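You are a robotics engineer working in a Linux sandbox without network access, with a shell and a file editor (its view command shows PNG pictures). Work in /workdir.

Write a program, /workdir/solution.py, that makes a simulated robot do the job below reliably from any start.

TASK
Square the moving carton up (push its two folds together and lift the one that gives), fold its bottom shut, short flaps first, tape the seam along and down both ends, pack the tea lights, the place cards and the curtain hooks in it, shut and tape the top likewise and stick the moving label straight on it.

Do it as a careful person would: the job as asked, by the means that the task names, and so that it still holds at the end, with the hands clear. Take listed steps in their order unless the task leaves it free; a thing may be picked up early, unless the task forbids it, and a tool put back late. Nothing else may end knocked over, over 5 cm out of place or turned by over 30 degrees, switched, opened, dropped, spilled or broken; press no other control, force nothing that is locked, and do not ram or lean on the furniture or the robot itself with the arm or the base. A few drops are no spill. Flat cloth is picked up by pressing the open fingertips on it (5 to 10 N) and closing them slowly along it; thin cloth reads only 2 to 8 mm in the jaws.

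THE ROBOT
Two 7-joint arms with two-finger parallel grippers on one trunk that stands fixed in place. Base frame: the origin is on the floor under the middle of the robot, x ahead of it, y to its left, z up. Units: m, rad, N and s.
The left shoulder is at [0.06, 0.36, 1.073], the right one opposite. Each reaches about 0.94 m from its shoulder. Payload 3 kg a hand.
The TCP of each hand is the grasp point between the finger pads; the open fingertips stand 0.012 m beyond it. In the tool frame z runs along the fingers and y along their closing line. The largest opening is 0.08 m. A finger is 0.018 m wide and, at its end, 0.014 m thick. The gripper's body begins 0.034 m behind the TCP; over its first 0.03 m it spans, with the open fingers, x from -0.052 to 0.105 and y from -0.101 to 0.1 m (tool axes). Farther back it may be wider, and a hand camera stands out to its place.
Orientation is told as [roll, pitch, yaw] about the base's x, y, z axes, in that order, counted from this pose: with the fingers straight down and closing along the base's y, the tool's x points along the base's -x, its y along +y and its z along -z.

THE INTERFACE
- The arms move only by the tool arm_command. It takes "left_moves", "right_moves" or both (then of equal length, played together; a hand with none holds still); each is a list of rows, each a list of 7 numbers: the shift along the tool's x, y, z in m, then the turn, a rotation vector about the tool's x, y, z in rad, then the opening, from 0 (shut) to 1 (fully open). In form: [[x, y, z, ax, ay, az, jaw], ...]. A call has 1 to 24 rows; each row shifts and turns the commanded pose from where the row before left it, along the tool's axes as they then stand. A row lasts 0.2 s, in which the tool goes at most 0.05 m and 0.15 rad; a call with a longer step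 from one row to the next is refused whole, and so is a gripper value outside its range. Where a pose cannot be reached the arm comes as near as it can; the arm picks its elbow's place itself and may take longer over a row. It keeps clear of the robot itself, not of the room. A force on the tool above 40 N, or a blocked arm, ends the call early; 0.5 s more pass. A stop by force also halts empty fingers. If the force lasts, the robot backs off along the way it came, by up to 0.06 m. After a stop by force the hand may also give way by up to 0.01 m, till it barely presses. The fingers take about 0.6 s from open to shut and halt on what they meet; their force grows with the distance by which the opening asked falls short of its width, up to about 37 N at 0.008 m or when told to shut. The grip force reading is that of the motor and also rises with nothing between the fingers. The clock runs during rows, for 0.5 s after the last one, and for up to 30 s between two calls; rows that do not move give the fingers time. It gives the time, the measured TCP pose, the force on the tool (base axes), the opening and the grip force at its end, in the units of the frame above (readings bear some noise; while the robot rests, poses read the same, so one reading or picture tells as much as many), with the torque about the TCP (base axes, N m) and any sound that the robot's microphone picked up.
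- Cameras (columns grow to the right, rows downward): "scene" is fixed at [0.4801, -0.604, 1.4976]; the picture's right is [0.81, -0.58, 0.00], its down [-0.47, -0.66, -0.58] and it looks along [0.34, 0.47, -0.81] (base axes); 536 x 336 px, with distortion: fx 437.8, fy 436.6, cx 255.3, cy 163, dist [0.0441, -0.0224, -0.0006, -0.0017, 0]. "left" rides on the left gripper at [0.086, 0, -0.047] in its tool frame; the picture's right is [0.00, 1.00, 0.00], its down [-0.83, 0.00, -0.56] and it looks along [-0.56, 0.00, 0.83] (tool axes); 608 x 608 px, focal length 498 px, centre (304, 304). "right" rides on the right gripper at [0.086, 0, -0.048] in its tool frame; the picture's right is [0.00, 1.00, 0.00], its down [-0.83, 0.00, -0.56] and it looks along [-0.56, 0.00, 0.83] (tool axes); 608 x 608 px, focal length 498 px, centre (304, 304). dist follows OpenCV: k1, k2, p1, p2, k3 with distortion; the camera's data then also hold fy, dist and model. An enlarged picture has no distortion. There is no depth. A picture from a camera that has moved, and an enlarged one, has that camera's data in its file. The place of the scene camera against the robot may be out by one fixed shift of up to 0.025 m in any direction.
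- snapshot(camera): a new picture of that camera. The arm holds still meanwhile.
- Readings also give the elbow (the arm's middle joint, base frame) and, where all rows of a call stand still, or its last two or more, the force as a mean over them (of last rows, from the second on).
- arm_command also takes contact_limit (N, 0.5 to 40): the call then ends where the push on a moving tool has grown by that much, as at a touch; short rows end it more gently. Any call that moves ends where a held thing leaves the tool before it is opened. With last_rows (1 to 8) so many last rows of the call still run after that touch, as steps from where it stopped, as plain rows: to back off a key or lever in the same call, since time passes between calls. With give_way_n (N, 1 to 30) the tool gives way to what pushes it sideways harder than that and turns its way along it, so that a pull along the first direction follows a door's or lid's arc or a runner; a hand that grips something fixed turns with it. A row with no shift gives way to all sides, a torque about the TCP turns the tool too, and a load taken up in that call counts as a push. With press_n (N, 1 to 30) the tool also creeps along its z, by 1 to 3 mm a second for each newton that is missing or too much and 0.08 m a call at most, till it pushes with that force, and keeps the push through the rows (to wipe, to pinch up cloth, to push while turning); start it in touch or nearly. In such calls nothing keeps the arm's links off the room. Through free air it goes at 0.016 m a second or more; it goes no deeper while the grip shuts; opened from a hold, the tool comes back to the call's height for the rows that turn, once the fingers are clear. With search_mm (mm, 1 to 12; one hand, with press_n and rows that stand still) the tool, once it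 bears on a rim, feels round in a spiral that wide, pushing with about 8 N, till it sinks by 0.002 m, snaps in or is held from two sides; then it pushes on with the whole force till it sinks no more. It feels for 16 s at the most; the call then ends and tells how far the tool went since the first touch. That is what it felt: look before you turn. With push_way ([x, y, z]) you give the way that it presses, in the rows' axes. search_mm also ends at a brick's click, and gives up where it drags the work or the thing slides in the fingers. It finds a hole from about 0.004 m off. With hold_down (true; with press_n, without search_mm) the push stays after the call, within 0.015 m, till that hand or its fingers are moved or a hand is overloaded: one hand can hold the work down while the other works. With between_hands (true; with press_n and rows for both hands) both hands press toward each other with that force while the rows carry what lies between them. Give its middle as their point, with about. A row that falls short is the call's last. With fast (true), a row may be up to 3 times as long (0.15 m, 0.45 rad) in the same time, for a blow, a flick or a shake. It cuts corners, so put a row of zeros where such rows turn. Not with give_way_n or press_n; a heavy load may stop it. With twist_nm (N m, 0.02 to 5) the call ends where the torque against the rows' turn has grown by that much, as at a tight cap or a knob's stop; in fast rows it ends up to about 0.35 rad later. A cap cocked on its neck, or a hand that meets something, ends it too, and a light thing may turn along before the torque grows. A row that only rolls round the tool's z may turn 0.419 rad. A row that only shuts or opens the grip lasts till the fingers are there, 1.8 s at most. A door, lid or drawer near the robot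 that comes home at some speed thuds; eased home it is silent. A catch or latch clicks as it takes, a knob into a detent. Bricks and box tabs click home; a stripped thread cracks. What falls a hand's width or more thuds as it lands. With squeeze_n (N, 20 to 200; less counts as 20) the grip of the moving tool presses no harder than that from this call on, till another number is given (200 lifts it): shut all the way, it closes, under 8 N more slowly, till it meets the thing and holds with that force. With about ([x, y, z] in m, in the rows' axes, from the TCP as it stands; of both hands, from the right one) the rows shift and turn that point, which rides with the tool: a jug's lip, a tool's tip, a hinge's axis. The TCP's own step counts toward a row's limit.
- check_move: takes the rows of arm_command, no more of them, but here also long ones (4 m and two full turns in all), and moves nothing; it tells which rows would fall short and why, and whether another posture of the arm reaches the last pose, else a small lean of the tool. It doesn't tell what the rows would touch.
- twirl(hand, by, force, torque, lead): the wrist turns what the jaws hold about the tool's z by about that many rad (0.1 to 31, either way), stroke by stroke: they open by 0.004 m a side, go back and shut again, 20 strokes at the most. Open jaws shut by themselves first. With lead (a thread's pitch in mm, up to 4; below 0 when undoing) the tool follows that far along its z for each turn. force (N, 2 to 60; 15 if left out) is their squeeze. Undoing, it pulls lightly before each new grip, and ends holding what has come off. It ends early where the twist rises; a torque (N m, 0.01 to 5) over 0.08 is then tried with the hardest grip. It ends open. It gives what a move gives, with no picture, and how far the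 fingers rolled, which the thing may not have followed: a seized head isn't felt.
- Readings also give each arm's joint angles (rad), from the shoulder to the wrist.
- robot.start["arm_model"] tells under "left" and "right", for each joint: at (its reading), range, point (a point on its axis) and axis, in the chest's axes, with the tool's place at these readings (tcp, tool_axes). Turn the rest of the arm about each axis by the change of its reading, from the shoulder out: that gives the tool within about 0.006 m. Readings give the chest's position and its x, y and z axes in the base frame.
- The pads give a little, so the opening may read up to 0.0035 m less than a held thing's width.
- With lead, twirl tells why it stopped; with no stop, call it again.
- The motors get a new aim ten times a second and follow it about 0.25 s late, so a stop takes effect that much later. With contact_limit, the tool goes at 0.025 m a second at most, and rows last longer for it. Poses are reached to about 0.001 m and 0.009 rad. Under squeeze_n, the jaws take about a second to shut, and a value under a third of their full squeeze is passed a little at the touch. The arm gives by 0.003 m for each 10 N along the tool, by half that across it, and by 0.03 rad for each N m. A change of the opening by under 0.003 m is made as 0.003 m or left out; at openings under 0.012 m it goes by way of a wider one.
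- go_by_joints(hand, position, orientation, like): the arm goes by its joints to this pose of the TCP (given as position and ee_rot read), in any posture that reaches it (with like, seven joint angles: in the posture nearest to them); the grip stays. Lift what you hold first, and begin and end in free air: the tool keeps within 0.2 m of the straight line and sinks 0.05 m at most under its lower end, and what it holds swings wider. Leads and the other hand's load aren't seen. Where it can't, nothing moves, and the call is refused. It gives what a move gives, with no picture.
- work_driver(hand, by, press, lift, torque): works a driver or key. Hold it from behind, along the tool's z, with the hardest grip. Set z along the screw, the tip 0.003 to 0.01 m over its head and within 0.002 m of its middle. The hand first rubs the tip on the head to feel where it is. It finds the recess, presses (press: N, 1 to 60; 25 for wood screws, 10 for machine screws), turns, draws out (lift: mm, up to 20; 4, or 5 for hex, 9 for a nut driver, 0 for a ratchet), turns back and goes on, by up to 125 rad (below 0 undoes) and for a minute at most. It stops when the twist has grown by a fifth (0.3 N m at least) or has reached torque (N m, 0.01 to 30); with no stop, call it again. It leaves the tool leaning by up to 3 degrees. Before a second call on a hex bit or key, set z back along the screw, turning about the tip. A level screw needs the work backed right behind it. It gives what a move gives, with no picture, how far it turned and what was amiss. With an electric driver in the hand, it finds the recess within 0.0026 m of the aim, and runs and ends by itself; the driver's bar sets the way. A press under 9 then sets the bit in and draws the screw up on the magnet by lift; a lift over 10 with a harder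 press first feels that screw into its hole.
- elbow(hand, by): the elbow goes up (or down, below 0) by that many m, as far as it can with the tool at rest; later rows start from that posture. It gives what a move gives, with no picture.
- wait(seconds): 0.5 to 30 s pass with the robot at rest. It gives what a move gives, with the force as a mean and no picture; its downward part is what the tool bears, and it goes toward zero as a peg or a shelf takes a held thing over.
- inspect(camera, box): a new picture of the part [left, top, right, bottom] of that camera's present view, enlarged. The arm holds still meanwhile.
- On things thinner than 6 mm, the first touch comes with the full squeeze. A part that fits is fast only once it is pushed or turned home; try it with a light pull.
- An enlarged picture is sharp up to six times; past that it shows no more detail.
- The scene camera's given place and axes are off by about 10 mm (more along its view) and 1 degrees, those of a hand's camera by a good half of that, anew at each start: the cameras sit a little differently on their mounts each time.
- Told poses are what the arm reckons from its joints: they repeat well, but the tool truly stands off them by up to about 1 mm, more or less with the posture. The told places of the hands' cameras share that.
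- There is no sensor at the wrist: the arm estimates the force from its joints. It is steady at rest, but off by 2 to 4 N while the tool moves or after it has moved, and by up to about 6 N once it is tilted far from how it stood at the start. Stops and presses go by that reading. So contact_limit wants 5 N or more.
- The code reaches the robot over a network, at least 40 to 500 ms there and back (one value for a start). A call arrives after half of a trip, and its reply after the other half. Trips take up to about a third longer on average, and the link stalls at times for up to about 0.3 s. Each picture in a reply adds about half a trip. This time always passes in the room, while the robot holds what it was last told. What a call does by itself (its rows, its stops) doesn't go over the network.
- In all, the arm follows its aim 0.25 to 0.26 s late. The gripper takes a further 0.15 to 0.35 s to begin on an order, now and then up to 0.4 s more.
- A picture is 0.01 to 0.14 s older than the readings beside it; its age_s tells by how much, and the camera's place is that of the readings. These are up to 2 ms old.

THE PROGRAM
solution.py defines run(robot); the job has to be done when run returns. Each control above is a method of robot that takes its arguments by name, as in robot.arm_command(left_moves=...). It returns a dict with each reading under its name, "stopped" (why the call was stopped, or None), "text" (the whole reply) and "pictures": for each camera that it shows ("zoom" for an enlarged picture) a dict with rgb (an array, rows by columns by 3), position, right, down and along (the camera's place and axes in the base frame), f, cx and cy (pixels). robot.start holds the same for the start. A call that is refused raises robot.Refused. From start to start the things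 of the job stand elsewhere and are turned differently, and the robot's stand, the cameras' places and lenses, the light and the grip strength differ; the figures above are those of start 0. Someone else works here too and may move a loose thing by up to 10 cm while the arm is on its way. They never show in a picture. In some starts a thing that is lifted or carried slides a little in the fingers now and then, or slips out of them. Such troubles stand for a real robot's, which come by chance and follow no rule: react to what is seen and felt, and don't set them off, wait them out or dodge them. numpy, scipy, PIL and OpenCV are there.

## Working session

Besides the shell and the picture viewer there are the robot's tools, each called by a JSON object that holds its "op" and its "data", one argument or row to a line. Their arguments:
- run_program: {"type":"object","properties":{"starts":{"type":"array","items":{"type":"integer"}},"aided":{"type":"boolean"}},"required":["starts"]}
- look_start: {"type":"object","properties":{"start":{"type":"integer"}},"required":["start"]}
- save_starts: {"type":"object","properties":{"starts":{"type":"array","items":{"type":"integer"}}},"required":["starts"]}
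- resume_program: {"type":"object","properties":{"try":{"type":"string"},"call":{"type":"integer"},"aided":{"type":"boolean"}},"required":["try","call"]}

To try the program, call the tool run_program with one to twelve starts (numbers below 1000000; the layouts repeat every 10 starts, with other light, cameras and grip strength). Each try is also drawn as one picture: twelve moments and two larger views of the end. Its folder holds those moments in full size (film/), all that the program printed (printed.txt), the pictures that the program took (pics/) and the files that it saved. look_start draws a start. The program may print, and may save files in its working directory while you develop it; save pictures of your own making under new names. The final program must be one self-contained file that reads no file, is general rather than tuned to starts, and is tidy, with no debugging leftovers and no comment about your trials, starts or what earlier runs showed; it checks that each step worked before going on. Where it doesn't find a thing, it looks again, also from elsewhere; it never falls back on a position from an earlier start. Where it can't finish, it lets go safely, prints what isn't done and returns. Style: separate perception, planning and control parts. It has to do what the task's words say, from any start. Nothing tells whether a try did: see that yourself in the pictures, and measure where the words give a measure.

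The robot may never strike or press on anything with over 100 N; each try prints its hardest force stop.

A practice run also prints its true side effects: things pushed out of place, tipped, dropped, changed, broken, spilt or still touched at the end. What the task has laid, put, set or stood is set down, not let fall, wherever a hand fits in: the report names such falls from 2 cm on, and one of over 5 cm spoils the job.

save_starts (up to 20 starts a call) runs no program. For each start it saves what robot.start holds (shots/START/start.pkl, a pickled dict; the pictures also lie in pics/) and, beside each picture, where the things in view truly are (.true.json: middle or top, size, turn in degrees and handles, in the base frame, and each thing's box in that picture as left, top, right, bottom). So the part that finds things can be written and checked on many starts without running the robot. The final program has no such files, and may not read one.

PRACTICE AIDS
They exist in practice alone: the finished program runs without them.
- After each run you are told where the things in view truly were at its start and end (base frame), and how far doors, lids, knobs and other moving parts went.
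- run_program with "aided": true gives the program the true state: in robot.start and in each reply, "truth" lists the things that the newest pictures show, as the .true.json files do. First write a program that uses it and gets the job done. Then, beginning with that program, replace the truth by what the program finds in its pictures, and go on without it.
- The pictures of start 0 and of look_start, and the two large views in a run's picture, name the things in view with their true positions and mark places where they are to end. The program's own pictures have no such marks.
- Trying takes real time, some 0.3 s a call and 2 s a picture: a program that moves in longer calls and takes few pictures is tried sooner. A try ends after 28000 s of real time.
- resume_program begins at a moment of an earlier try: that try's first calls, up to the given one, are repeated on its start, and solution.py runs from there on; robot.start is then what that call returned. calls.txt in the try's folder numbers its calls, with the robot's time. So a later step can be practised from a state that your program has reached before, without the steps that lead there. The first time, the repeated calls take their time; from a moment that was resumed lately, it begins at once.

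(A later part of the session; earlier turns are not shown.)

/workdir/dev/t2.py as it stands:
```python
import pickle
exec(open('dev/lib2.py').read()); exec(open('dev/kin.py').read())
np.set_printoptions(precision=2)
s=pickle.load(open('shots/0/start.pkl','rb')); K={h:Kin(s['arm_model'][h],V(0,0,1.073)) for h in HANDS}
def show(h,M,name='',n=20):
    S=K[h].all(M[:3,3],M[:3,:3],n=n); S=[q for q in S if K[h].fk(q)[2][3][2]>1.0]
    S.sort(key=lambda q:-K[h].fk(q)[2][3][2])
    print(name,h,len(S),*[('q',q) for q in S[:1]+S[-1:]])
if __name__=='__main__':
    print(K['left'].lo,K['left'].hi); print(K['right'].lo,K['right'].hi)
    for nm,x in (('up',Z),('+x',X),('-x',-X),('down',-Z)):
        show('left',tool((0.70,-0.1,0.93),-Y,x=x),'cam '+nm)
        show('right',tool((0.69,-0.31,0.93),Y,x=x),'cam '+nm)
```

```bash
cd /workdir; ls; ls dev; cat dev/lib2.py; cat dev/cf.py
```

```text
dev
pics
runs
shots
solution.py
start0
v
base0.py
cf.py
e1.py
e2.py
e3.py
kin.py
lay.py
lib1.py
lib2.py
mont.py
show.py
t1.py
t2.py
t3.py
t4.py
t5.py
util.py
import numpy as np, cv2, math
from scipy.spatial.transform import Rotation as Rot
np.set_printoptions(precision=3,suppress=True,linewidth=170)
D=np.pi/180
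X,Y,Z=np.eye(3)
R0=np.diag([-1.0,1.0,-1.0])
def V(*a): return np.array(a,float)
def unit(a): a=np.array(a,float); return a/np.linalg.norm(a)
def T(p=(0,0,0),R=None):
    M=np.eye(4); M[:3,3]=p
    if R is not None: M[:3,:3]=R
    return M
def tr(x=0,y=0,z=0): return T((x,y,z))
def turn(ax,deg): return T(R=Rot.from_rotvec(unit(ax)*deg*D).as_matrix())
def rx(a): return turn(X,a)
def ry(a): return turn(Y,a)
def rz(a): return turn(Z,a)
inv=np.linalg.inv
def ap(M,p): return np.asarray(p,float)@M[:3,:3].T+M[:3,3]
def tool(p,z,y=None,x=None):
    z=unit(z)
    if y is not None:
        y=unit(np.array(y,float)-z*(np.array(y,float)@z)); x=np.cross(y,z)
    else:
        x=unit(np.array(x,float)-z*(np.array(x,float)@z)); y=np.cross(z,x)
    return T(p,np.array([x,y,z]).T)
CAM=T((0.086,0,-0.047),np.array([[0,1,0],[-0.8265,0,-0.563],[-0.563,0,0.8265]]).T)
def lookat(cam,tgt,up=(0,0,1)):
    d=unit(np.array(tgt)-np.array(cam)); dn=unit(np.array(up,float)-d*(np.array(up,float)@d))
    M=T(cam,np.array([np.cross(dn,d),dn,d]).T)@inv(CAM); U,_,W=np.linalg.svd(M[:3,:3]); M[:3,:3]=U@W
    return M
def ang(A,B): return Rot.from_matrix(A[:3,:3].T@B[:3,:3]).magnitude()/D
HANDS=('left','right')
class Arms:
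    def __init__(s,robot):
        s.r=robot; s.last=robot.start
        s.jaw={h:(min(1,robot.start[h+'_finger_gap']/0.08) if robot.start[h+'_grasp_force']<8 else 0) for h in HANDS}
        s.truth={}; s.note(robot.start); s.cmd={h:s.pose(h) for h in HANDS}
    def note(s,r):
        for t in r.get('truth') or []: s.truth[t['name'].replace('moving carton ','')]=t
    def pose(s,h): return T(s.last[h+'_position'],Rot.from_euler('xyz',s.last[h+'_ee_rot']).as_matrix()@R0)
    def rows(s,paths,v,w,keep,jaws):
        cur={h:(s.cmd[h] if keep else s.pose(h)) for h in paths}; rows={h:[] for h in paths}
        for k in range(max(len(p) for p in paths.values())):
            tg={}; n=1; j0={}
            for h,path in paths.items():
                M=path[min(k,len(path)-1)]; j0[h]=jaws[h]
                if isinstance(M,tuple): M,jaws[h]=M
                rv=Rot.from_matrix(cur[h][:3,:3].T@M[:3,:3]).as_rotvec()
                tg[h]=(M,rv); n=max(n,int(np.ceil(max(np.linalg.norm(M[:3,3]-cur[h][:3,3])/v,np.linalg.norm(rv)/w))))
            for h,(M,rv) in tg.items():
                Rc=cur[h][:3,:3]
                for i in range(n):
                    rows[h].append([float(x) for x in [*(Rc.T@(M[:3,3]-cur[h][:3,3])/n),*(rv/n),j0[h]+(jaws[h]-j0[h])*(i+1)/n]])
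                    Rc=Rc@Rot.from_rotvec(rv/n).as_matrix()
                cur[h]=M
        return rows,cur
    def move(s,left=None,right=None,v=0.045,w=0.14,hold=0,quiet=False,keep=True,lj=None,rj=None,check=False,**kw):
        if lj is not None:
            s.jaw['left']=lj
            if left is None: left=s.cmd['left'] if keep else s.pose('left')
        if rj is not None:
            s.jaw['right']=rj
            if right is None: right=s.cmd['right'] if keep else s.pose('right')
        paths={h:(p if isinstance(p,list) else [p]) for h,p in (('left',left),('right',right)) if p is not None}
        rows,cur=s.rows(paths,v,w,keep,s.jaw)
        for h in rows: rows[h]+=[[0,0,0,0,0,0,float(s.jaw[h])]]*hold
        N=len(next(iter(rows.values())))
        for i in range(0,N,24):
            part={h+'_moves':rows[h][i:i+24] for h in rows}
            if check: print('   CHECK',s.r.check_move(**part)['text'][:500])
            s.last=s.r.arm_command(**part,**kw)
            if s.last['stopped']: break
        for h in rows: s.cmd[h]=s.pose(h) if s.last['stopped'] else cur[h]
        s.report(cur,quiet)
        return s.last
    def report(s,cur,quiet=False):
        extra=[l for l in s.last['text'].split('\n') if not l.startswith(('left','right','chest','time','stops so far'))]
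        if extra: print('   NOTE',[e[:130] for e in extra])
        for h in cur:
            M=s.pose(h); e=(M[:3,3]-cur[h][:3,3])*1000
            if not quiet or np.linalg.norm(e)>4 or ang(M,cur[h])>2:
                print('%.0f'%s.last['time'],h[0],M[:3,3],'e',np.round(e).astype(int),'%.1f°'%ang(M,cur[h]),'F',s.last[h+'_force'],'T',s.last[h+'_torque'],'g',s.last[h+'_finger_gap'],*(['q',np.round(s.last[h+'_joint angles'],1)] if ang(M,cur[h])>2 else []))
    def joints(s,h,M,like=None):
        kw={} if like is None else {'like':[float(x) for x in like]}
        s.last=s.r.go_by_joints(hand=h,position=[float(x) for x in M[:3,3]],orientation=[float(x) for x in Rot.from_matrix(M[:3,:3]@R0).as_euler('xyz')],**kw)
        s.cmd[h]=M; s.report({h:M},True)
    def snap(s,*cams,show=('moving carton',)):
        seen={}
        for c in cams or ('scene',):
            r=s.r.snapshot(camera=c); s.note(r)
            seen.update({t['name'].replace('moving carton ',''):t for t in r.get('truth') or []})
        print('   SEE',' '.join('%s=%.0f'%(''.join(w[0] for w in k.split()),t['now']) for k,t in sorted(seen.items()) if 'now' in t),[(t['centre'],t['yaw'],t['tilt']) for k,t in seen.items() if k in show])
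        return r
def cframe(A):
    """frame on the hinge plane of the upper face of the bottom-up carton, x along the long walls"""
    t=A.truth['moving carton']; e=rz(t['yaw']+180)[:3,0]; n=np.cross(e,Z)
    th=(A.truth['left wall']['now'] if 'left wall' in A.truth else 180-A.truth['back wall']['now'] if 'back wall' in A.truth else 90)*D
    c=V(*t['centre'])+0.082*(-e*np.cos(th)+n*np.sin(th)); c[2]=0.92
    return T(c,np.array([e,-n,Z]).T),th
def fing(C,x,y,h,lean,cam,yaw=0):
    """fingertip middle at (x,y,h), jaws along the seam, wrist leaning to +y by lean, camera to side cam"""
    return C@tr(x,y,h)@rz(yaw)@rx(-lean)@tool((0,0,0),-Z,x=Y*cam)@tr(0,0,-0.012)
def gunpose(roller,psi,s):
    s=unit(s); w=np.cross(Z,s); hd=s*np.cos((psi-9.5)*D)+Z*np.sin((psi-9.5)*D)
    v=-hd; return T(roller,np.array([np.cross(v,w),v,w]).T)
GRIP=tool((-0.033,-0.186,0.0),-Z,x=-Y)
def uframe(A):
    """frame on the top hinge plane of the upright carton"""
    t=A.truth['moving carton']; yaw=(t['yaw']+90)%180-90; F=rz(yaw)
    c=V(*t['centre'])-0.082*F[:3,1]; c[2]=0.841
    return T(c)@F
```

```bash
cd /workdir; cat dev/util.py; cat dev/kin.py; cat dev/lay.py; cat dev/show.py; cat dev/t3.py
```

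```text
import numpy as np, cv2, json, pickle, glob
from PIL import Image
def loadpic(path):
    d=json.load(open(path[:-4]+'.json')); d={k:(np.array(v) if isinstance(v,list) else v) for k,v in d.items()}
    d['rgb']=np.array(Image.open(path).convert('RGB')); return d
def proj(p,X):
    X=np.atleast_2d(X)-p['position']; z=X@p['along']; x=X@p['right']/z; y=X@p['down']/z
    if 'dist' in p:
        k1,k2,p1,p2,k3=p['dist']; r2=x*x+y*y; f=1+k1*r2+k2*r2**2+k3*r2**3
        x,y=x*f+2*p1*x*y+p2*(r2+2*x*x), y*f+p1*(r2+2*y*y)+2*p2*x*y
    return np.c_[p['cx']+p['f']*x,p['cy']+p.get('fy',p['f'])*y]
def ortho(p,x0,x1,y0,y1,z,res=0.001):
    xs=np.arange(x1,x0,-res); ys=np.arange(y1,y0,-res)
    X,Y=np.meshgrid(xs,ys,indexing='ij')
    uv=proj(p,np.c_[X.ravel(),Y.ravel(),np.full(X.size,z)]).astype(np.float32)-0.5
    return cv2.remap(p['rgb'],uv[:,0].reshape(X.shape),uv[:,1].reshape(X.shape),cv2.INTER_CUBIC)
def grid(im,x1,y1,res,step):
    im=im.copy()
    x=np.floor(x1/step)*step
    while (x1-x)/res<im.shape[0]:
        r=int(round((x1-x)/res)); im[r]=im[r]*0.6+np.array([0,100,100]); cv2.putText(im,'%.2f'%x,(0,r),0,0.35,(0,255,255),1); x-=step
    y=np.floor(y1/step)*step
    while (y1-y)/res<im.shape[1]:
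        c=int(round((y1-y)/res)); im[:,c]=im[:,c]*0.6+np.array([0,100,100]); cv2.putText(im,'%.2f'%y,(c,10),0,0.35,(0,255,255),1); y-=step
    return im
def skew(a): return np.array([[0,-a[2],a[1]],[a[2],0,-a[0]],[-a[1],a[0],0]])
class Kin:
    def __init__(s, m, chest):
        s.at=np.array(m['at']); s.lo,s.hi=np.array(m['range']).T
        s.pt=np.array(m['point'])+chest; s.ax=np.array(m['axis']); s.ax/=np.linalg.norm(s.ax,axis=1)[:,None]
        s.tcp=np.array(m['tcp'])+chest; s.R=np.array(m['tool_axes']).T
        s.K=[skew(a) for a in s.ax]; s.K2=[k@k for k in s.K]
    def fk(s,q):
        R=np.eye(3); t=np.zeros(3); pts=np.empty((7,3)); axs=np.empty((7,3))
        for i,d in enumerate(q-s.at):
            pts[i]=R@s.pt[i]+t; axs[i]=R@s.ax[i]
            R=R@(np.eye(3)+math.sin(d)*s.K[i]+(1-math.cos(d))*s.K2[i]); t=pts[i]-R@s.pt[i]
        return R@s.tcp+t,R@s.R,pts,axs
    def ik(s,p,R,q,it=40,margin=0.05):
        q=np.array(q,float)
        for _ in range(it):
            pc,Rc,pts,axs=s.fk(q)
            e=np.r_[p-pc,0.3*cv2.Rodrigues(R@Rc.T)[0].ravel()]
            err=np.linalg.norm(e)
            if err<3e-4: break
            J=np.vstack([np.cross(axs,pc-pts).T,0.3*axs.T])
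            for _ in range(2):
                dq=J.T@np.linalg.solve(J@J.T+(2e-4+0.02*err**2*10)*np.eye(6),e)
                st=((q<=s.lo+margin+1e-9)&(dq<0))|((q>=s.hi-margin-1e-9)&(dq>0))
                if not st.any(): break
                J[:,st]=0
            q=np.clip(q+dq*min(1,0.5/np.abs(dq).max()),s.lo+margin,s.hi-margin)
        return q,err
    def all(s,p,R,n=30,seed=0):
        rng=np.random.default_rng(seed); out=[]
        for k in range(n):
            q,e=s.ik(p,R,s.at+rng.normal(size=7)*np.array([.5,.4,.7,.5,1.5,.8,1.5]))
            if e<1e-3: out.append(q)
        return out
import json,glob,numpy as np,pickle
def truth(k):
    out={}
    for f in glob.glob('/workdir/shots/%d/pics/*.true.json'%k):
        d=json.load(open(f))
        for t in (d if isinstance(d,list) else d.get('things',d)): out[t['name']]=t
    return out
def corners(t):
    a=np.radians(t['yaw']); R=np.array([[np.cos(a),-np.sin(a)],[np.sin(a),np.cos(a)]])
    return np.array([t['centre'][:2]+R@np.array([i*t['size'][0]/2,j*t['size'][1]/2]) for i in(-1,1) for j in(-1,1)])
if __name__=='__main__':
  for k in range(10):
    T=truth(k+10); T.update(truth(k)); s=pickle.load(open('/workdir/shots/%d/start.pkl'%k,'rb'))
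    line='%d chest %s '%(k,np.round(s['chest position'],3))
    for n in ('moving carton','black felt board','tea lights','place cards','curtain hooks','moving label','red tape gun','carton leaflet'):
        if n in T:
            t=T[n]; c=corners(t); line+='\n    %-14s (%.3f,%.3f) %4.0f  x %.3f..%.3f y %.3f..%.3f'%(n[-14:],*t['centre'][:2],t['yaw'],c[:,0].min(),c[:,0].max(),c[:,1].min(),c[:,1].max())
    print(line)
import sys,glob,os
from PIL import Image, ImageDraw
# usage: show.py size cols run item... ; item = picture number (hand pictures are turned upright), fN = film frame, 'all'
size,cols=int(sys.argv[1]),int(sys.argv[2]); run=sorted(glob.glob('/workdir/runs/%s*'%(sys.argv[3] if sys.argv[3]!='last' else '')))[-1]
fs=[]
for it in sys.argv[4:]:
    crop=None
    if ':' in it: it,c=it.split(':'); crop=[int(x) for x in c.split(',')]
    if it=='all': g=[f for f in sorted(glob.glob(run+'/pics/*.png')) if not os.path.basename(f).startswith('000')]
    elif it in('left','right','scene','zoom'): g=[f for f in sorted(glob.glob(run+'/pics/*_%s.png'%it)) if not os.path.basename(f).startswith('000')]
    elif it[0]=='f': g=glob.glob(run+'/film/%02d_*.png'%int(it[1:]))
    elif it[0]=='-': g=[sorted(glob.glob(run+'/pics/*.png'))[int(it)]]
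    else: g=sorted(glob.glob(run+'/pics/%03d_*.png'%int(it)))
    fs+=[(f,crop) for f in g]
ims=[]
for f,crop in fs:
    im=Image.open(f).convert('RGB')
    if im.width==im.height: im=im.rotate(180)
    if crop: im=im.crop(crop)
    im=im.resize((size,int(size*im.height/im.width)),Image.LANCZOS); ImageDraw.Draw(im).text((3,3),os.path.basename(f)[:-4],fill=(0,255,255)); ims.append(im)
rows=[ims[i:i+cols] for i in range(0,len(ims),cols)]
W=Image.new('RGB',(size*min(cols,len(ims)),sum(max(i.height for i in r) for r in rows))); y=0
for r in rows:
    for k,im in enumerate(r): W.paste(im,(k*size,y))
    y+=max(i.height for i in r)
W.save('/workdir/v/a.png'); print(run,W.size)
exec(open('dev/t2.py').read().split("if __name__")[0]); exec(open('dev/cf.py').read())
def nat(h,M):
    """solutions with the elbow up: q7 range and the smallest q4"""
    S=[q for q in K[h].all(M[:3,3],M[:3,:3],n=14) if K[h].fk(q)[2][3][2]>1.08 and q[1]>-0.3 and abs(q[0])<1.5]
    if not S: return 'none'
    q=min(S,key=lambda q:abs(q[2])); return '%s q7 %.1f..%.1f'%(q,min(q[6] for q in S),max(q[6] for q in S))
if __name__=='__main__':
  for yc in (-0.15,-0.25):
    C=tr(0.69,yc,0.92)@rz(-5)
    for h,x,lean,cam in (('right',-0.11,0,1),('right',-0.08,-25,1),('right',0,-45,1),('right',0.11,0,1),('right',0.11,0,-1),('right',0.08,25,-1),('left',0,25,-1),('left',0,45,-1),('left',0,45,1),('left',0,70,1),('left',0,70,-1)):
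        print(yc,h,x,lean,cam,nat(h,fing(C,x,0.05*(h=='left'),0.02,lean,cam)))
```

```bash
cd /workdir; ls runs | tr '\n' ' '; n=$(cat dev/lib2.py dev/cf.py | wc -l); for r in 010 022 023 024; do echo "=== $r"; awk '/^def run/{f=1} f' runs/${r}_*/solution.py; done
```

```text
002_start9 003_start0 004_start0 005_start10 006_start10 007_start10 008_start10 009_start10 010_start10 011_start10 012_start10 013_start10 014_start0 015_start0 016_start0 017_start0 018_start0 019_start10 020_start10 021_start10 022_start10 023_start10 024_start10 025_start10 026_start10 027_start10 028_start10 029_start10 030_start10 031_start10 032_start10 033_start10 034_start10 035_start10 036_start10 037_start10 038_start10 039_start10 040_start10 041_start10 042_start10 043_start10 044_start10 045_start10 046_start10 047_start10 048_start10 === 010
def run(robot):
    A=Arms(robot); c=A.truth['moving carton']; yaw=(c['yaw']+90)*D
    Q=rot(Z,yaw); o=V(*c['centre'][:2],0.74)
    P=lambda x,y,z: o+Q@V(x,y,z)
    A.move(left=(V(0.6,0.15,1.0),rpy(0,0,0),1),right=lookat([0.6,-0.25,1.06],[0.6,0.15,1.06]));A.snap('right')
    A.move(left=(V(0.6,0.15,1.0),rpy(0,0,-np.pi/2),1));A.snap('right')
    robot.inspect(camera='right',box=[204,150,404,350])
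    A.move(left=(V(0.6,0.15,1.0),rpy(0,0,0),0));robot.inspect(camera='right',box=[154,150,404,400])
    RL=tool(Q@V(0.0,-np.tan(9*D),-1),x=Q@Y); RR=tool(Q@V(0,np.tan(12*D),-1),x=Q@Y)
    A.move(right=(V(0.6,-0.3,1.0),rpy(0,0,0)),quiet=True)
    A.move(left=(P(0,0.13,0.15),RL,0.6),right=(P(0,-0.29,0.15),RR,0.6),quiet=True)
    A.move(left=(P(0,0.124,0.03),RL),right=(P(0,-0.287,0.03),RR),quiet=True)
    zl,zr=0.014,0.019
    A.move(right=(P(0,-0.287,zr),RR),left=(P(0,0.124,zl),RL),v=0.01,quiet=True)
    A.move(right=(P(0,-0.265,zr),RR),left=(P(-0.003,0.104,zl),RL),v=0.003,keep=True)
    for z in (0.01,0.03,0.06,0.085):
        A.move(right=(P(0,-0.265,zr+z),RR),v=0.003,keep=True)
        A.snap('right')
    A.snap('scene')
=== 022
def run(robot):
    A=Arms(robot); Q=rz(-4)
    a=ap(A.pose('left'),(-0.009,0,0.012)); c=ap(A.pose('right'),(0.009,0,0.012)); m=(a+c)/2
    def hands(m,L,el,ll,lr,roll=0,spin=0,e=1):
        F=T(m)@Q@ry(roll); u=V(0,-np.cos(el*D),np.sin(el*D))
        return (F@T(-u*L/2)@rx(-ll)@tool((0,0,0),-Z,x=Y)@tr(0.009*e,0,-0.012), F@T(u*L/2)@ry(-spin)@rx(lr)@tool((0,0,0),-Z,x=Y)@tr(-0.009*e,0,-0.012))
    def go(*specs,**kw):
        H=[hands(*s) for s in specs]
        A.move(left=[h[0] for h in H],right=[h[1] for h in H],keep=True,**kw)
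    off=-0.006
    go((m,diag(38)+off,15,9,12),(m+Z*0.03,diag(42)+off,14,9,20),(m+Z*0.1,diag(46)+off,10,20,30),(m+Z*0.15,diag(52)+off,5,40,45),(m+Z*0.17,diag(60)+off,0,60,60),v=0.015,w=0.08,quiet=True)
    m=m+Z*0.17
    go((m,diag(80)+off,0,88,88),v=0.01,hold=3); A.move(rj=0,keep=True,hold=3); A.snap('scene')
    go((m,diag(84)+off,0,88,88,40,10),(m+V(-0.04,0,-0.02),diag(88)+off,0,88,88,70,20),v=0.02,w=0.1); A.snap('scene')
    m=V(m[0]-0.05,m[1],0.872)
    go((m+Z*0.03,diag(90)+off,0,88,88,90,28),(m,diag(90)+off,0,88,88,90,28),v=0.01,w=0.1); A.snap('scene')
    for th in (130,145,155):
        go((m,diag(th)+0.003,0,88,88,90,28),v=0.008,hold=3); A.snap('scene')
    go((m,diag(90)+0.04,0,88,88,90,28),v=0.01,hold=5); A.snap('scene')
    robot.wait(seconds=20); A.snap('scene')
=== 023
def run(robot):
    A=Arms(robot)
    A.move(left=tr(0,0.01,0.22)@A.pose('left'),quiet=True); A.move(right=[tr(0,-0.02,0.0)@A.pose('right')@rz(-30),tr(0,-0.02,0.22)@A.pose('right')@rz(-50)],quiet=True)
    A.move(left=lookat((0.52,0.0,1.22),(0.69,-0.19,0.92)),right=tool((0.66,-0.36,1.1),-Z,x=-X),quiet=True)
    A.snap('scene','left')
    C,th=cframe(A)
    G=C@tool((-0.08*np.cos(th),-0.08*np.sin(th),0.069),-Z,x=-X)
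    A.move(right=[tr(0,0,0.08)@G,G],rj=0.5,quiet=True); A.move(rj=0,hold=2,quiet=True)
    C2=tr(0.69,-0.19,0.92)@rz(-8)
    g=inv(C)@G; y0=np.arctan2(C[1,0],C[0,0])/D
    A.move(right=[T(C[:3,3]+(C2[:3,3]-C[:3,3])*u)@rz(y0+(-8-y0)*u)@g for u in np.linspace(0,1,8)],v=0.015,w=0.08,hold=2,quiet=True)
    A.move(rj=0.5,hold=2,quiet=True); A.move(right=tr(0,0,0.1)@A.cmd['right'],quiet=True)
    A.snap('left')
    for sg in (1,):
        C,th=cframe(A)
        P=lambda s,h,y=0.0,lean=0: fing(C,sg*(0.11-s),y,h,-lean,1)
        A.move(right=[P(0,0.11),P(0,0.088)],rj=0,quiet=True)
        for h in (0.080,0.078,0.076): A.move(right=P(0,h),v=0.004,hold=3,keep=True)
        for a in (15,30,45):
            A.move(right=[P(0.078*np.sin(b*D),0.078*np.cos(b*D)-0.002+0.002*np.sin(b*D)) for b in (a-10,a-5,a)],v=0.008,hold=2,keep=True); A.snap('left')
=== 024
def run(robot):
    A=Arms(robot); A.snap('left')
    C,th=cframe(A)
    for sg in (1,-1):
        P=lambda s,h,y=0.0,lean=0: fing(C,sg*(0.11-s),y,h,-lean,1)
        arc=lambda b,y=0,lean=0: P(0.078*np.sin(b*D),0.078*np.cos(b*D)+0.002*np.sin(b*D)+0.009*np.sin(lean*D),y,lean)
        if sg<0:
            A.move(right=[P(0,0.11),P(0,0.085)],quiet=True); A.move(right=[arc(b) for b in range(0,46,5)],v=0.008,keep=True)
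        A.move(right=[arc(55,0.003,10),arc(65,0.006,20),arc(75,0.01,30),arc(85,0.01,30)],v=0.01,hold=2); A.snap('left','right')
        A.move(right=[P(0.075,0.07,0.01,30),P(0.03,0.07,0.01,30),P(0.028,0.04,0.01,30)],quiet=True); A.snap('left','right')
        for s,h in ((0.036,0.007),(0.036,-0.004),(0.034,-0.012),(0.033,-0.017)):
            A.move(right=P(s,h,0.01,30),v=0.008,hold=2,keep=True); A.snap('left','right')
        A.move(right=P(0.04,0.11,0.01,30),quiet=True); A.snap('left','right')
        C,th=cframe(A)
```

View /workdir/start0/pics/000_scene.png

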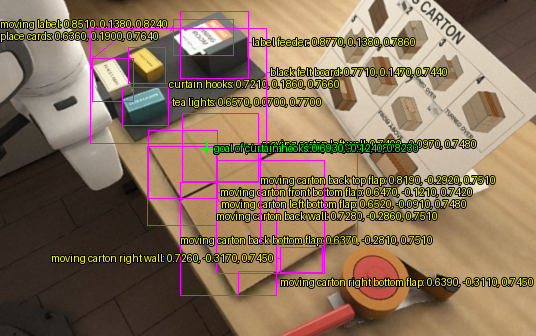

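```bash
cd /workdir; for r in 027 028 029 030 031 032 033 034 035 038 039; do echo "=== $r"; awk '/^def run/{f=1} f' runs/${r}_*/solution.py; done
```

```text
=== 027
def run(robot):
    A=Arms(robot); A.snap('left')
    C,th=cframe(A)
    A.move(left=tool((0.6,0.2,1.1),-Z,x=-X),quiet=True)
    sg=-1
    P=lambda s,h: fing(C,sg*(0.111-s),0,h+0.004,-25,1)
    arc=lambda b: P(0.078*np.sin(b*D),0.078*np.cos(b*D)+0.002*np.sin(b*D))
    A.move(right=[P(0.2,0.11),P(0,0.11),P(0,0.087)],quiet=True); A.move(right=[arc(b) for b in range(0,101,5)],v=0.01,keep=True,hold=10); A.snap('right')
    A.move(right=[P(0.08,0.03),P(0.08,0.07),P(0.11,0.085)],quiet=True); A.move(rj=1,hold=2,quiet=True); A.snap('right')
    C,th=cframe(A)
    A.move(right=P(0.111,-0.007),v=0.01,hold=2); A.snap('right')
    C,th=cframe(A)
    Lp=lambda r,b,lean=80: fing(C,-0.04,0.083-r*np.sin(b*D)+0.002*np.cos(b*D),0.002+r*np.cos(b*D)+0.011*np.sin(b*D),lean,1)
    A.move(left=[tr(0,0.08,0.12)@Lp(0.05,0),tr(0,0.02,0)@Lp(0.05,0)],lj=0)
    for a in (15,30,45):
        A.move(left=[Lp(0.05,b) for b in (a-15,a-10,a-5,a)],v=0.008,hold=2,keep=True); A.snap('right')
        if A.last['stopped']: break
    A.snap('scene')
=== 028
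def run(robot):
    A=Arms(robot); A.snap('right')
    C,th=cframe(A)
    A.move(right=fing(C,0,-0.008,-0.001,-28,1),v=0.01,hold=2); A.snap('right')
    C,th=cframe(A)
    Lp=lambda r,b,lean=80: fing(C,-0.05,0.083-r*np.sin(b*D)+0.002*np.cos(b*D),0.002+r*np.cos(b*D)+0.011*np.sin(b*D),lean,1)
    A.move(left=[tr(0,0.08,0.12)@Lp(0.072,0),tr(0,0.02,0)@Lp(0.072,0)],lj=0)
    for a in (10,20,30,40):
        A.move(left=[Lp(0.072,b) for b in (a-10,a-5,a)],v=0.008,hold=2,keep=True); A.snap('right')
        if A.last['stopped']: break
=== 029
def run(robot):
    A=Arms(robot); A.snap('right')
    C,th=cframe(A)
    A.move(right=fing(C,0,-0.004,0.07,-27,1),v=0.02,quiet=True)
    A.move(right=fing(C,0,-0.004,-0.001,-27,1),v=0.01,hold=2); A.snap('right')
    C,th=cframe(A)
    Lp=lambda r,b,lean=80: fing(C,0,0.083-r*np.sin(b*D)+0.002*np.cos(b*D),0.002+r*np.cos(b*D)+0.011*np.sin(b*D),lean,1)
    rr=lambda b: 0.074-0.019*min(b,45)/45
    A.move(left=[tr(0,0.08,0.12)@Lp(0.074,0),tr(0,0.02,0)@Lp(0.074,0)],lj=0)
    for a in (15,30,45):
        A.move(left=[Lp(rr(b),b) for b in (a-15,a-10,a-5,a)],v=0.008,hold=2,keep=True); A.snap('right')
        if A.last['stopped']: return
    A.move(right=[fing(C,0,-0.015,0.03,-27,1),fing(C,0,-0.03,0.10,-27,1)],v=0.02); A.snap('right')
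    C,th=cframe(A)
    A.move(left=[Lp(r,b,l) for r,b,l in ((0.055,55,75),(0.055,70,65),(0.055,88,55))],v=0.008,hold=2,keep=True); A.snap('right')
=== 030
def run(robot):
    A=Arms(robot); A.snap('right')
    C,th=cframe(A)
    Lp=lambda r,b,lean=80: fing(C,0,0.083-r*np.sin(b*D)+0.002*np.cos(b*D),0.002+r*np.cos(b*D)+0.009*np.sin(b*D),lean,1)
    for r,b,l in ((0.052,60,80),(0.048,75,77),(0.046,85,75)):
        A.move(left=Lp(r,b,l),v=0.008,hold=2); A.snap('right')
    A.move(right=[fing(C,0,-0.015,0.03,-27,1),fing(C,0,-0.03,0.12,-27,1)],v=0.02); A.snap('right')
    C,th=cframe(A)
    Rp=lambda r,b,lean=-80: fing(C,0,-0.083+r*np.sin(b*D)-0.002*np.cos(b*D),0.002+r*np.cos(b*D)+0.009*np.sin(b*D),lean,1)
    A.move(right=[fing(C,0,-0.11,0.12,-50,1),Rp(0.074,-18)],rj=0)
    A.move(right=[Rp(0.074-0.028*b/88,b,-80+b/5) for b in range(0,89,8)],v=0.01,hold=2); A.snap('right')
    A.move(right=[Rp(0.055,55),Rp(0.07,30),fing(C,0,-0.15,0.15,-45,1)],left=[Lp(0.055,55),Lp(0.07,30),fing(C,0,0.15,0.15,45,1)],v=0.02); A.snap('right','left')
=== 031
def run(robot):
    A=Arms(robot); A.snap('right')
    C,th=cframe(A)
    Lp=lambda r,b,lean=80: fing(C,0,0.083-r*np.sin(b*D)+0.002*np.cos(b*D),0.002+r*np.cos(b*D)+0.009*np.sin(b*D),lean,1)
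    for r,b,l in ((0.052,60,80),(0.048,75,77),(0.046,85,75)):
        A.move(left=Lp(r,b,l),v=0.008,hold=2); A.snap('right')
    A.move(right=[fing(C,0,-0.015,0.03,-27,1),fing(C,0,-0.03,0.12,-27,1)],v=0.02); A.snap('right')
    C,th=cframe(A)
    Rp=lambda r,b,lean=-80: fing(C,0,-0.083+r*np.sin(b*D)-0.002*np.cos(b*D),0.002+r*np.cos(b*D)+0.009*np.sin(b*D),lean,1)
    A.move(right=[fing(C,0,-0.11,0.12,-50,1),Rp(0.074,-18)],rj=0)
    A.move(right=[Rp(0.074-0.028*b/88,b,-80+b/5) for b in range(0,89,8)],v=0.01,hold=2); A.snap('right')
    A.move(right=[Rp(0.055,55),Rp(0.07,30),fing(C,0,-0.15,0.15,-45,1)],left=[Lp(0.055,55),Lp(0.07,30),fing(C,0,0.15,0.15,45,1)],v=0.02); A.snap('right','left')
=== 032
def run(robot):
    A=Arms(robot); A.snap('left')
    C,th=cframe(A)
    G=tr(0.654,-0.504,0.769)@rz(-11-90)@tr(0.04,0.238,0)
    g=G@GRIP
    A.move(right=[tr(0,0,0.25)@g,tr(0,0,0.05)@g],rj=0.8,quiet=True); A.move(right=g,v=0.02,quiet=True); A.move(rj=0,hold=4)
    A.move(right=tr(0,0,0.03)@g,v=0.004,hold=2); A.snap('right',show=('red tape gun',))
    A.move(right=tr(0,0,0.3)@g,v=0.02,hold=2); A.snap('right',show=('red tape gun',))
    print(A.truth['red tape gun'], ap(A.pose('right')@inv(GRIP),(-0.04,-0.238,0)))
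    H=lambda h: C@tool((-0.075,0,h+0.012),-Z,x=-X)
    A.move(left=[H(0.13),H(0.075)],lj=0.7,quiet=True)
    A.move(left=H(0.04),lj=0.5,v=0.01,quiet=True); A.move(left=H(0.002),lj=0.35,v=0.01,hold=2); A.snap('left')
    C,th=cframe(A); s=-C[:3,0]
    gp=lambda x,h,psi: gunpose(ap(C,(x,0,h)),psi,s)@GRIP
    A.move(right=[tr(0,-0.2,0)@gp(0.15,0.05,40),tr(0,-0.1,0)@gp(0.15,0.05,97),gp(0.145,0.05,97),gp(0.14,-0.04,97)],w=0.1,v=0.03); A.snap('left','right','scene',show=('red tape gun','moving carton'))
    print(A.truth['red tape gun'], ap(A.pose('right')@inv(GRIP),(-0.04,-0.238,0)))
=== 033
def run(robot):
    A=Arms(robot); A.snap('left')
    C,th=cframe(A)
    H=lambda h: C@tr(-0.08,0,h+0.004)@ry(-25)@tool((0,0,0.012),-Z,x=-X)
    A.move(left=[tr(0,0.08,0)@H(0.11),H(0.09),H(0.06)],lj=1,quiet=True)
    A.move(left=[(H(0.004+0.067*np.cos(b*D)),(0.083-0.067*np.sin(b*D))*2/0.08) for b in range(42,95,8)],v=0.005,hold=2); A.snap('left')
    C,th=cframe(A); s=-C[:3,0]
    gp=lambda x,h,psi: gunpose(ap(C,(x,0,h)),psi,s)@GRIP
    A.move(right=[tr(0,-0.2,0)@gp(0.15,0.05,40),tr(0,-0.1,0)@gp(0.15,0.05,97),gp(0.145,0.05,97),gp(0.135,-0.04,97)],w=0.1,v=0.03,hold=3); A.snap('right',show=('red tape gun','moving carton'))
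    for x in (0.128,0.125,0.122,0.119):
        A.move(right=gp(x,-0.04,97),v=0.003,hold=3,keep=True)
    A.snap('right','left',show=('red tape gun','moving carton'))
    for h in (-0.025,-0.008):
        A.move(right=gp(0.119,h,97),v=0.003,hold=3,keep=True)
    A.snap('right','left',show=('red tape gun','moving carton'))
    print([t for k,t in A.truth.items() if 'tape' in k])
=== 034
def run(robot):
    A=Arms(robot); A.snap('left')
    C,th=cframe(A); s=-C[:3,0]
    A.move(left=tr(0,0,-0.01)@A.pose('left'),v=0.003,hold=3)
    gp=lambda x,h,psi: gunpose(ap(C,(x,0,h)),psi,s)@GRIP
    S=('red tape gun','moving carton')
    for x in (0.116,0.112,0.108):
        A.move(right=gp(x,-0.04,97),v=0.003,hold=3)
    A.snap('left',show=S)
    for x,h in ((0.108,-0.025),(0.108,-0.005),(0.108,0.008),(0.10,0.012),(0.08,0.012),(0.06,0.012)):
        A.move(right=gp(x,h,97),v=0.003,hold=3,keep=True); A.snap('left',show=S)
    A.move(left=tr(-0.05,0.1,0.12)@A.pose('left'),v=0.02); A.snap('left')
    A.move(left=lookat((0.80,-0.05,1.02),(0.75,-0.26,0.92))); A.snap('left')
    print([t for k,t in A.truth.items() if 'tape' in k])
=== 035
def run(robot):
    A=Arms(robot); A.snap('left')
    C,th=cframe(A); s=-C[:3,0]
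    gp=lambda x,h,psi: gunpose(ap(C,(x,0,h)),psi,s)@GRIP
    S=('red tape gun','moving carton')
    A.move(right=gp(0.06,0.008,97),v=0.003,hold=3)
    A.move(left=[tr(0,0,0.03)@A.pose('left'),tr(-0.02,0.15,0.08)@A.pose('left'),lookat((0.66,-0.03,1.06),(0.68,-0.25,0.92))],v=0.03,lj=1); A.snap('left')
    for x,psi in ((0.04,97),(0.02,90),(-0.02,70),(-0.07,45)):
        A.move(right=gp(x,0.008,psi),v=0.005,hold=3,keep=True); A.snap('left')
    A.move(right=gp(-0.07,0.03,45),v=0.005,hold=3); A.snap('left')
    A.move(right=gp(-0.09,0.08,45),v=0.005,hold=3); A.snap('left')
    print([t for k,t in A.truth.items() if 'tape' in k])
=== 038
def run(robot):
    A=Arms(robot); A.snap('left')
    C,th=cframe(A); s=-C[:3,0]
    gp=lambda x,h,psi: gunpose(ap(C,(x,0,h)),psi,s)@GRIP
    A.move(right=gp(-0.108,0.012,35),v=0.005,hold=2)
    A.move(right=[gp(-0.122,0.012,35),gp(-0.132,0.003,35),gp(-0.132,-0.008,35)],v=0.005,hold=2,keep=True)
    for x,h in ((-0.127,-0.008),(-0.125,-0.008),(-0.123,-0.008),(-0.122,-0.03),(-0.121,-0.05),(-0.12,-0.065)):
        A.move(right=gp(x,h,35),v=0.005,hold=2,keep=True)
    A.snap('scene')
    for x,psi in ((-0.121,45),(-0.122,52),(-0.124,58),(-0.127,64),(-0.131,70),(-0.135,76)):
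        A.move(right=gp(x,-0.065,psi),v=0.005,hold=2,keep=True)
    A.snap('scene')
    for x in (-0.145,-0.155,-0.17): A.move(right=gp(x,-0.065,70),v=0.01,hold=2,keep=True)
    A.move(left=[tr(0,0,0.05)@A.pose('left'),lookat((0.46,0.0,0.98),(0.53,-0.23,0.87))],lj=1,quiet=True); A.snap('left')
=== 039
def run(robot):
    A=Arms(robot); A.snap('left')
    C,th=cframe(A); s=-C[:3,0]
    gp=lambda x,h,psi: gunpose(ap(C,(x,0,h)),psi,s)@GRIP
    A.move(left=tr(0,0,-0.009)@A.pose('left'),v=0.005,hold=2)
    for x,h in ((-0.121,-0.065),(-0.119,-0.065),(-0.119,-0.075),(-0.119,-0.05)):
        A.move(right=gp(x,h,35),v=0.005,hold=2)
    A.snap('left'); C,th=cframe(A)
    for x,psi in ((-0.122,45),(-0.122,55),(-0.122,60),(-0.123,65),(-0.124,70)):
        A.move(right=gp(x,-0.045,psi),v=0.005,hold=2,keep=True)
    A.snap('left'); C,th=cframe(A)
    for x in (-0.16,-0.18,-0.20,-0.22,-0.24): A.move(right=gp(x,-0.045,35),v=0.01,hold=2,keep=True)
    A.move(left=[tr(0,0,0.05)@A.pose('left'),lookat((0.46,0.0,0.98),(0.53,-0.23,0.87))],lj=1,quiet=True); A.snap('left')
    A.move(left=lookat((0.72,0.0,1.05),(0.68,-0.25,0.9)),quiet=True); A.snap('left')
```

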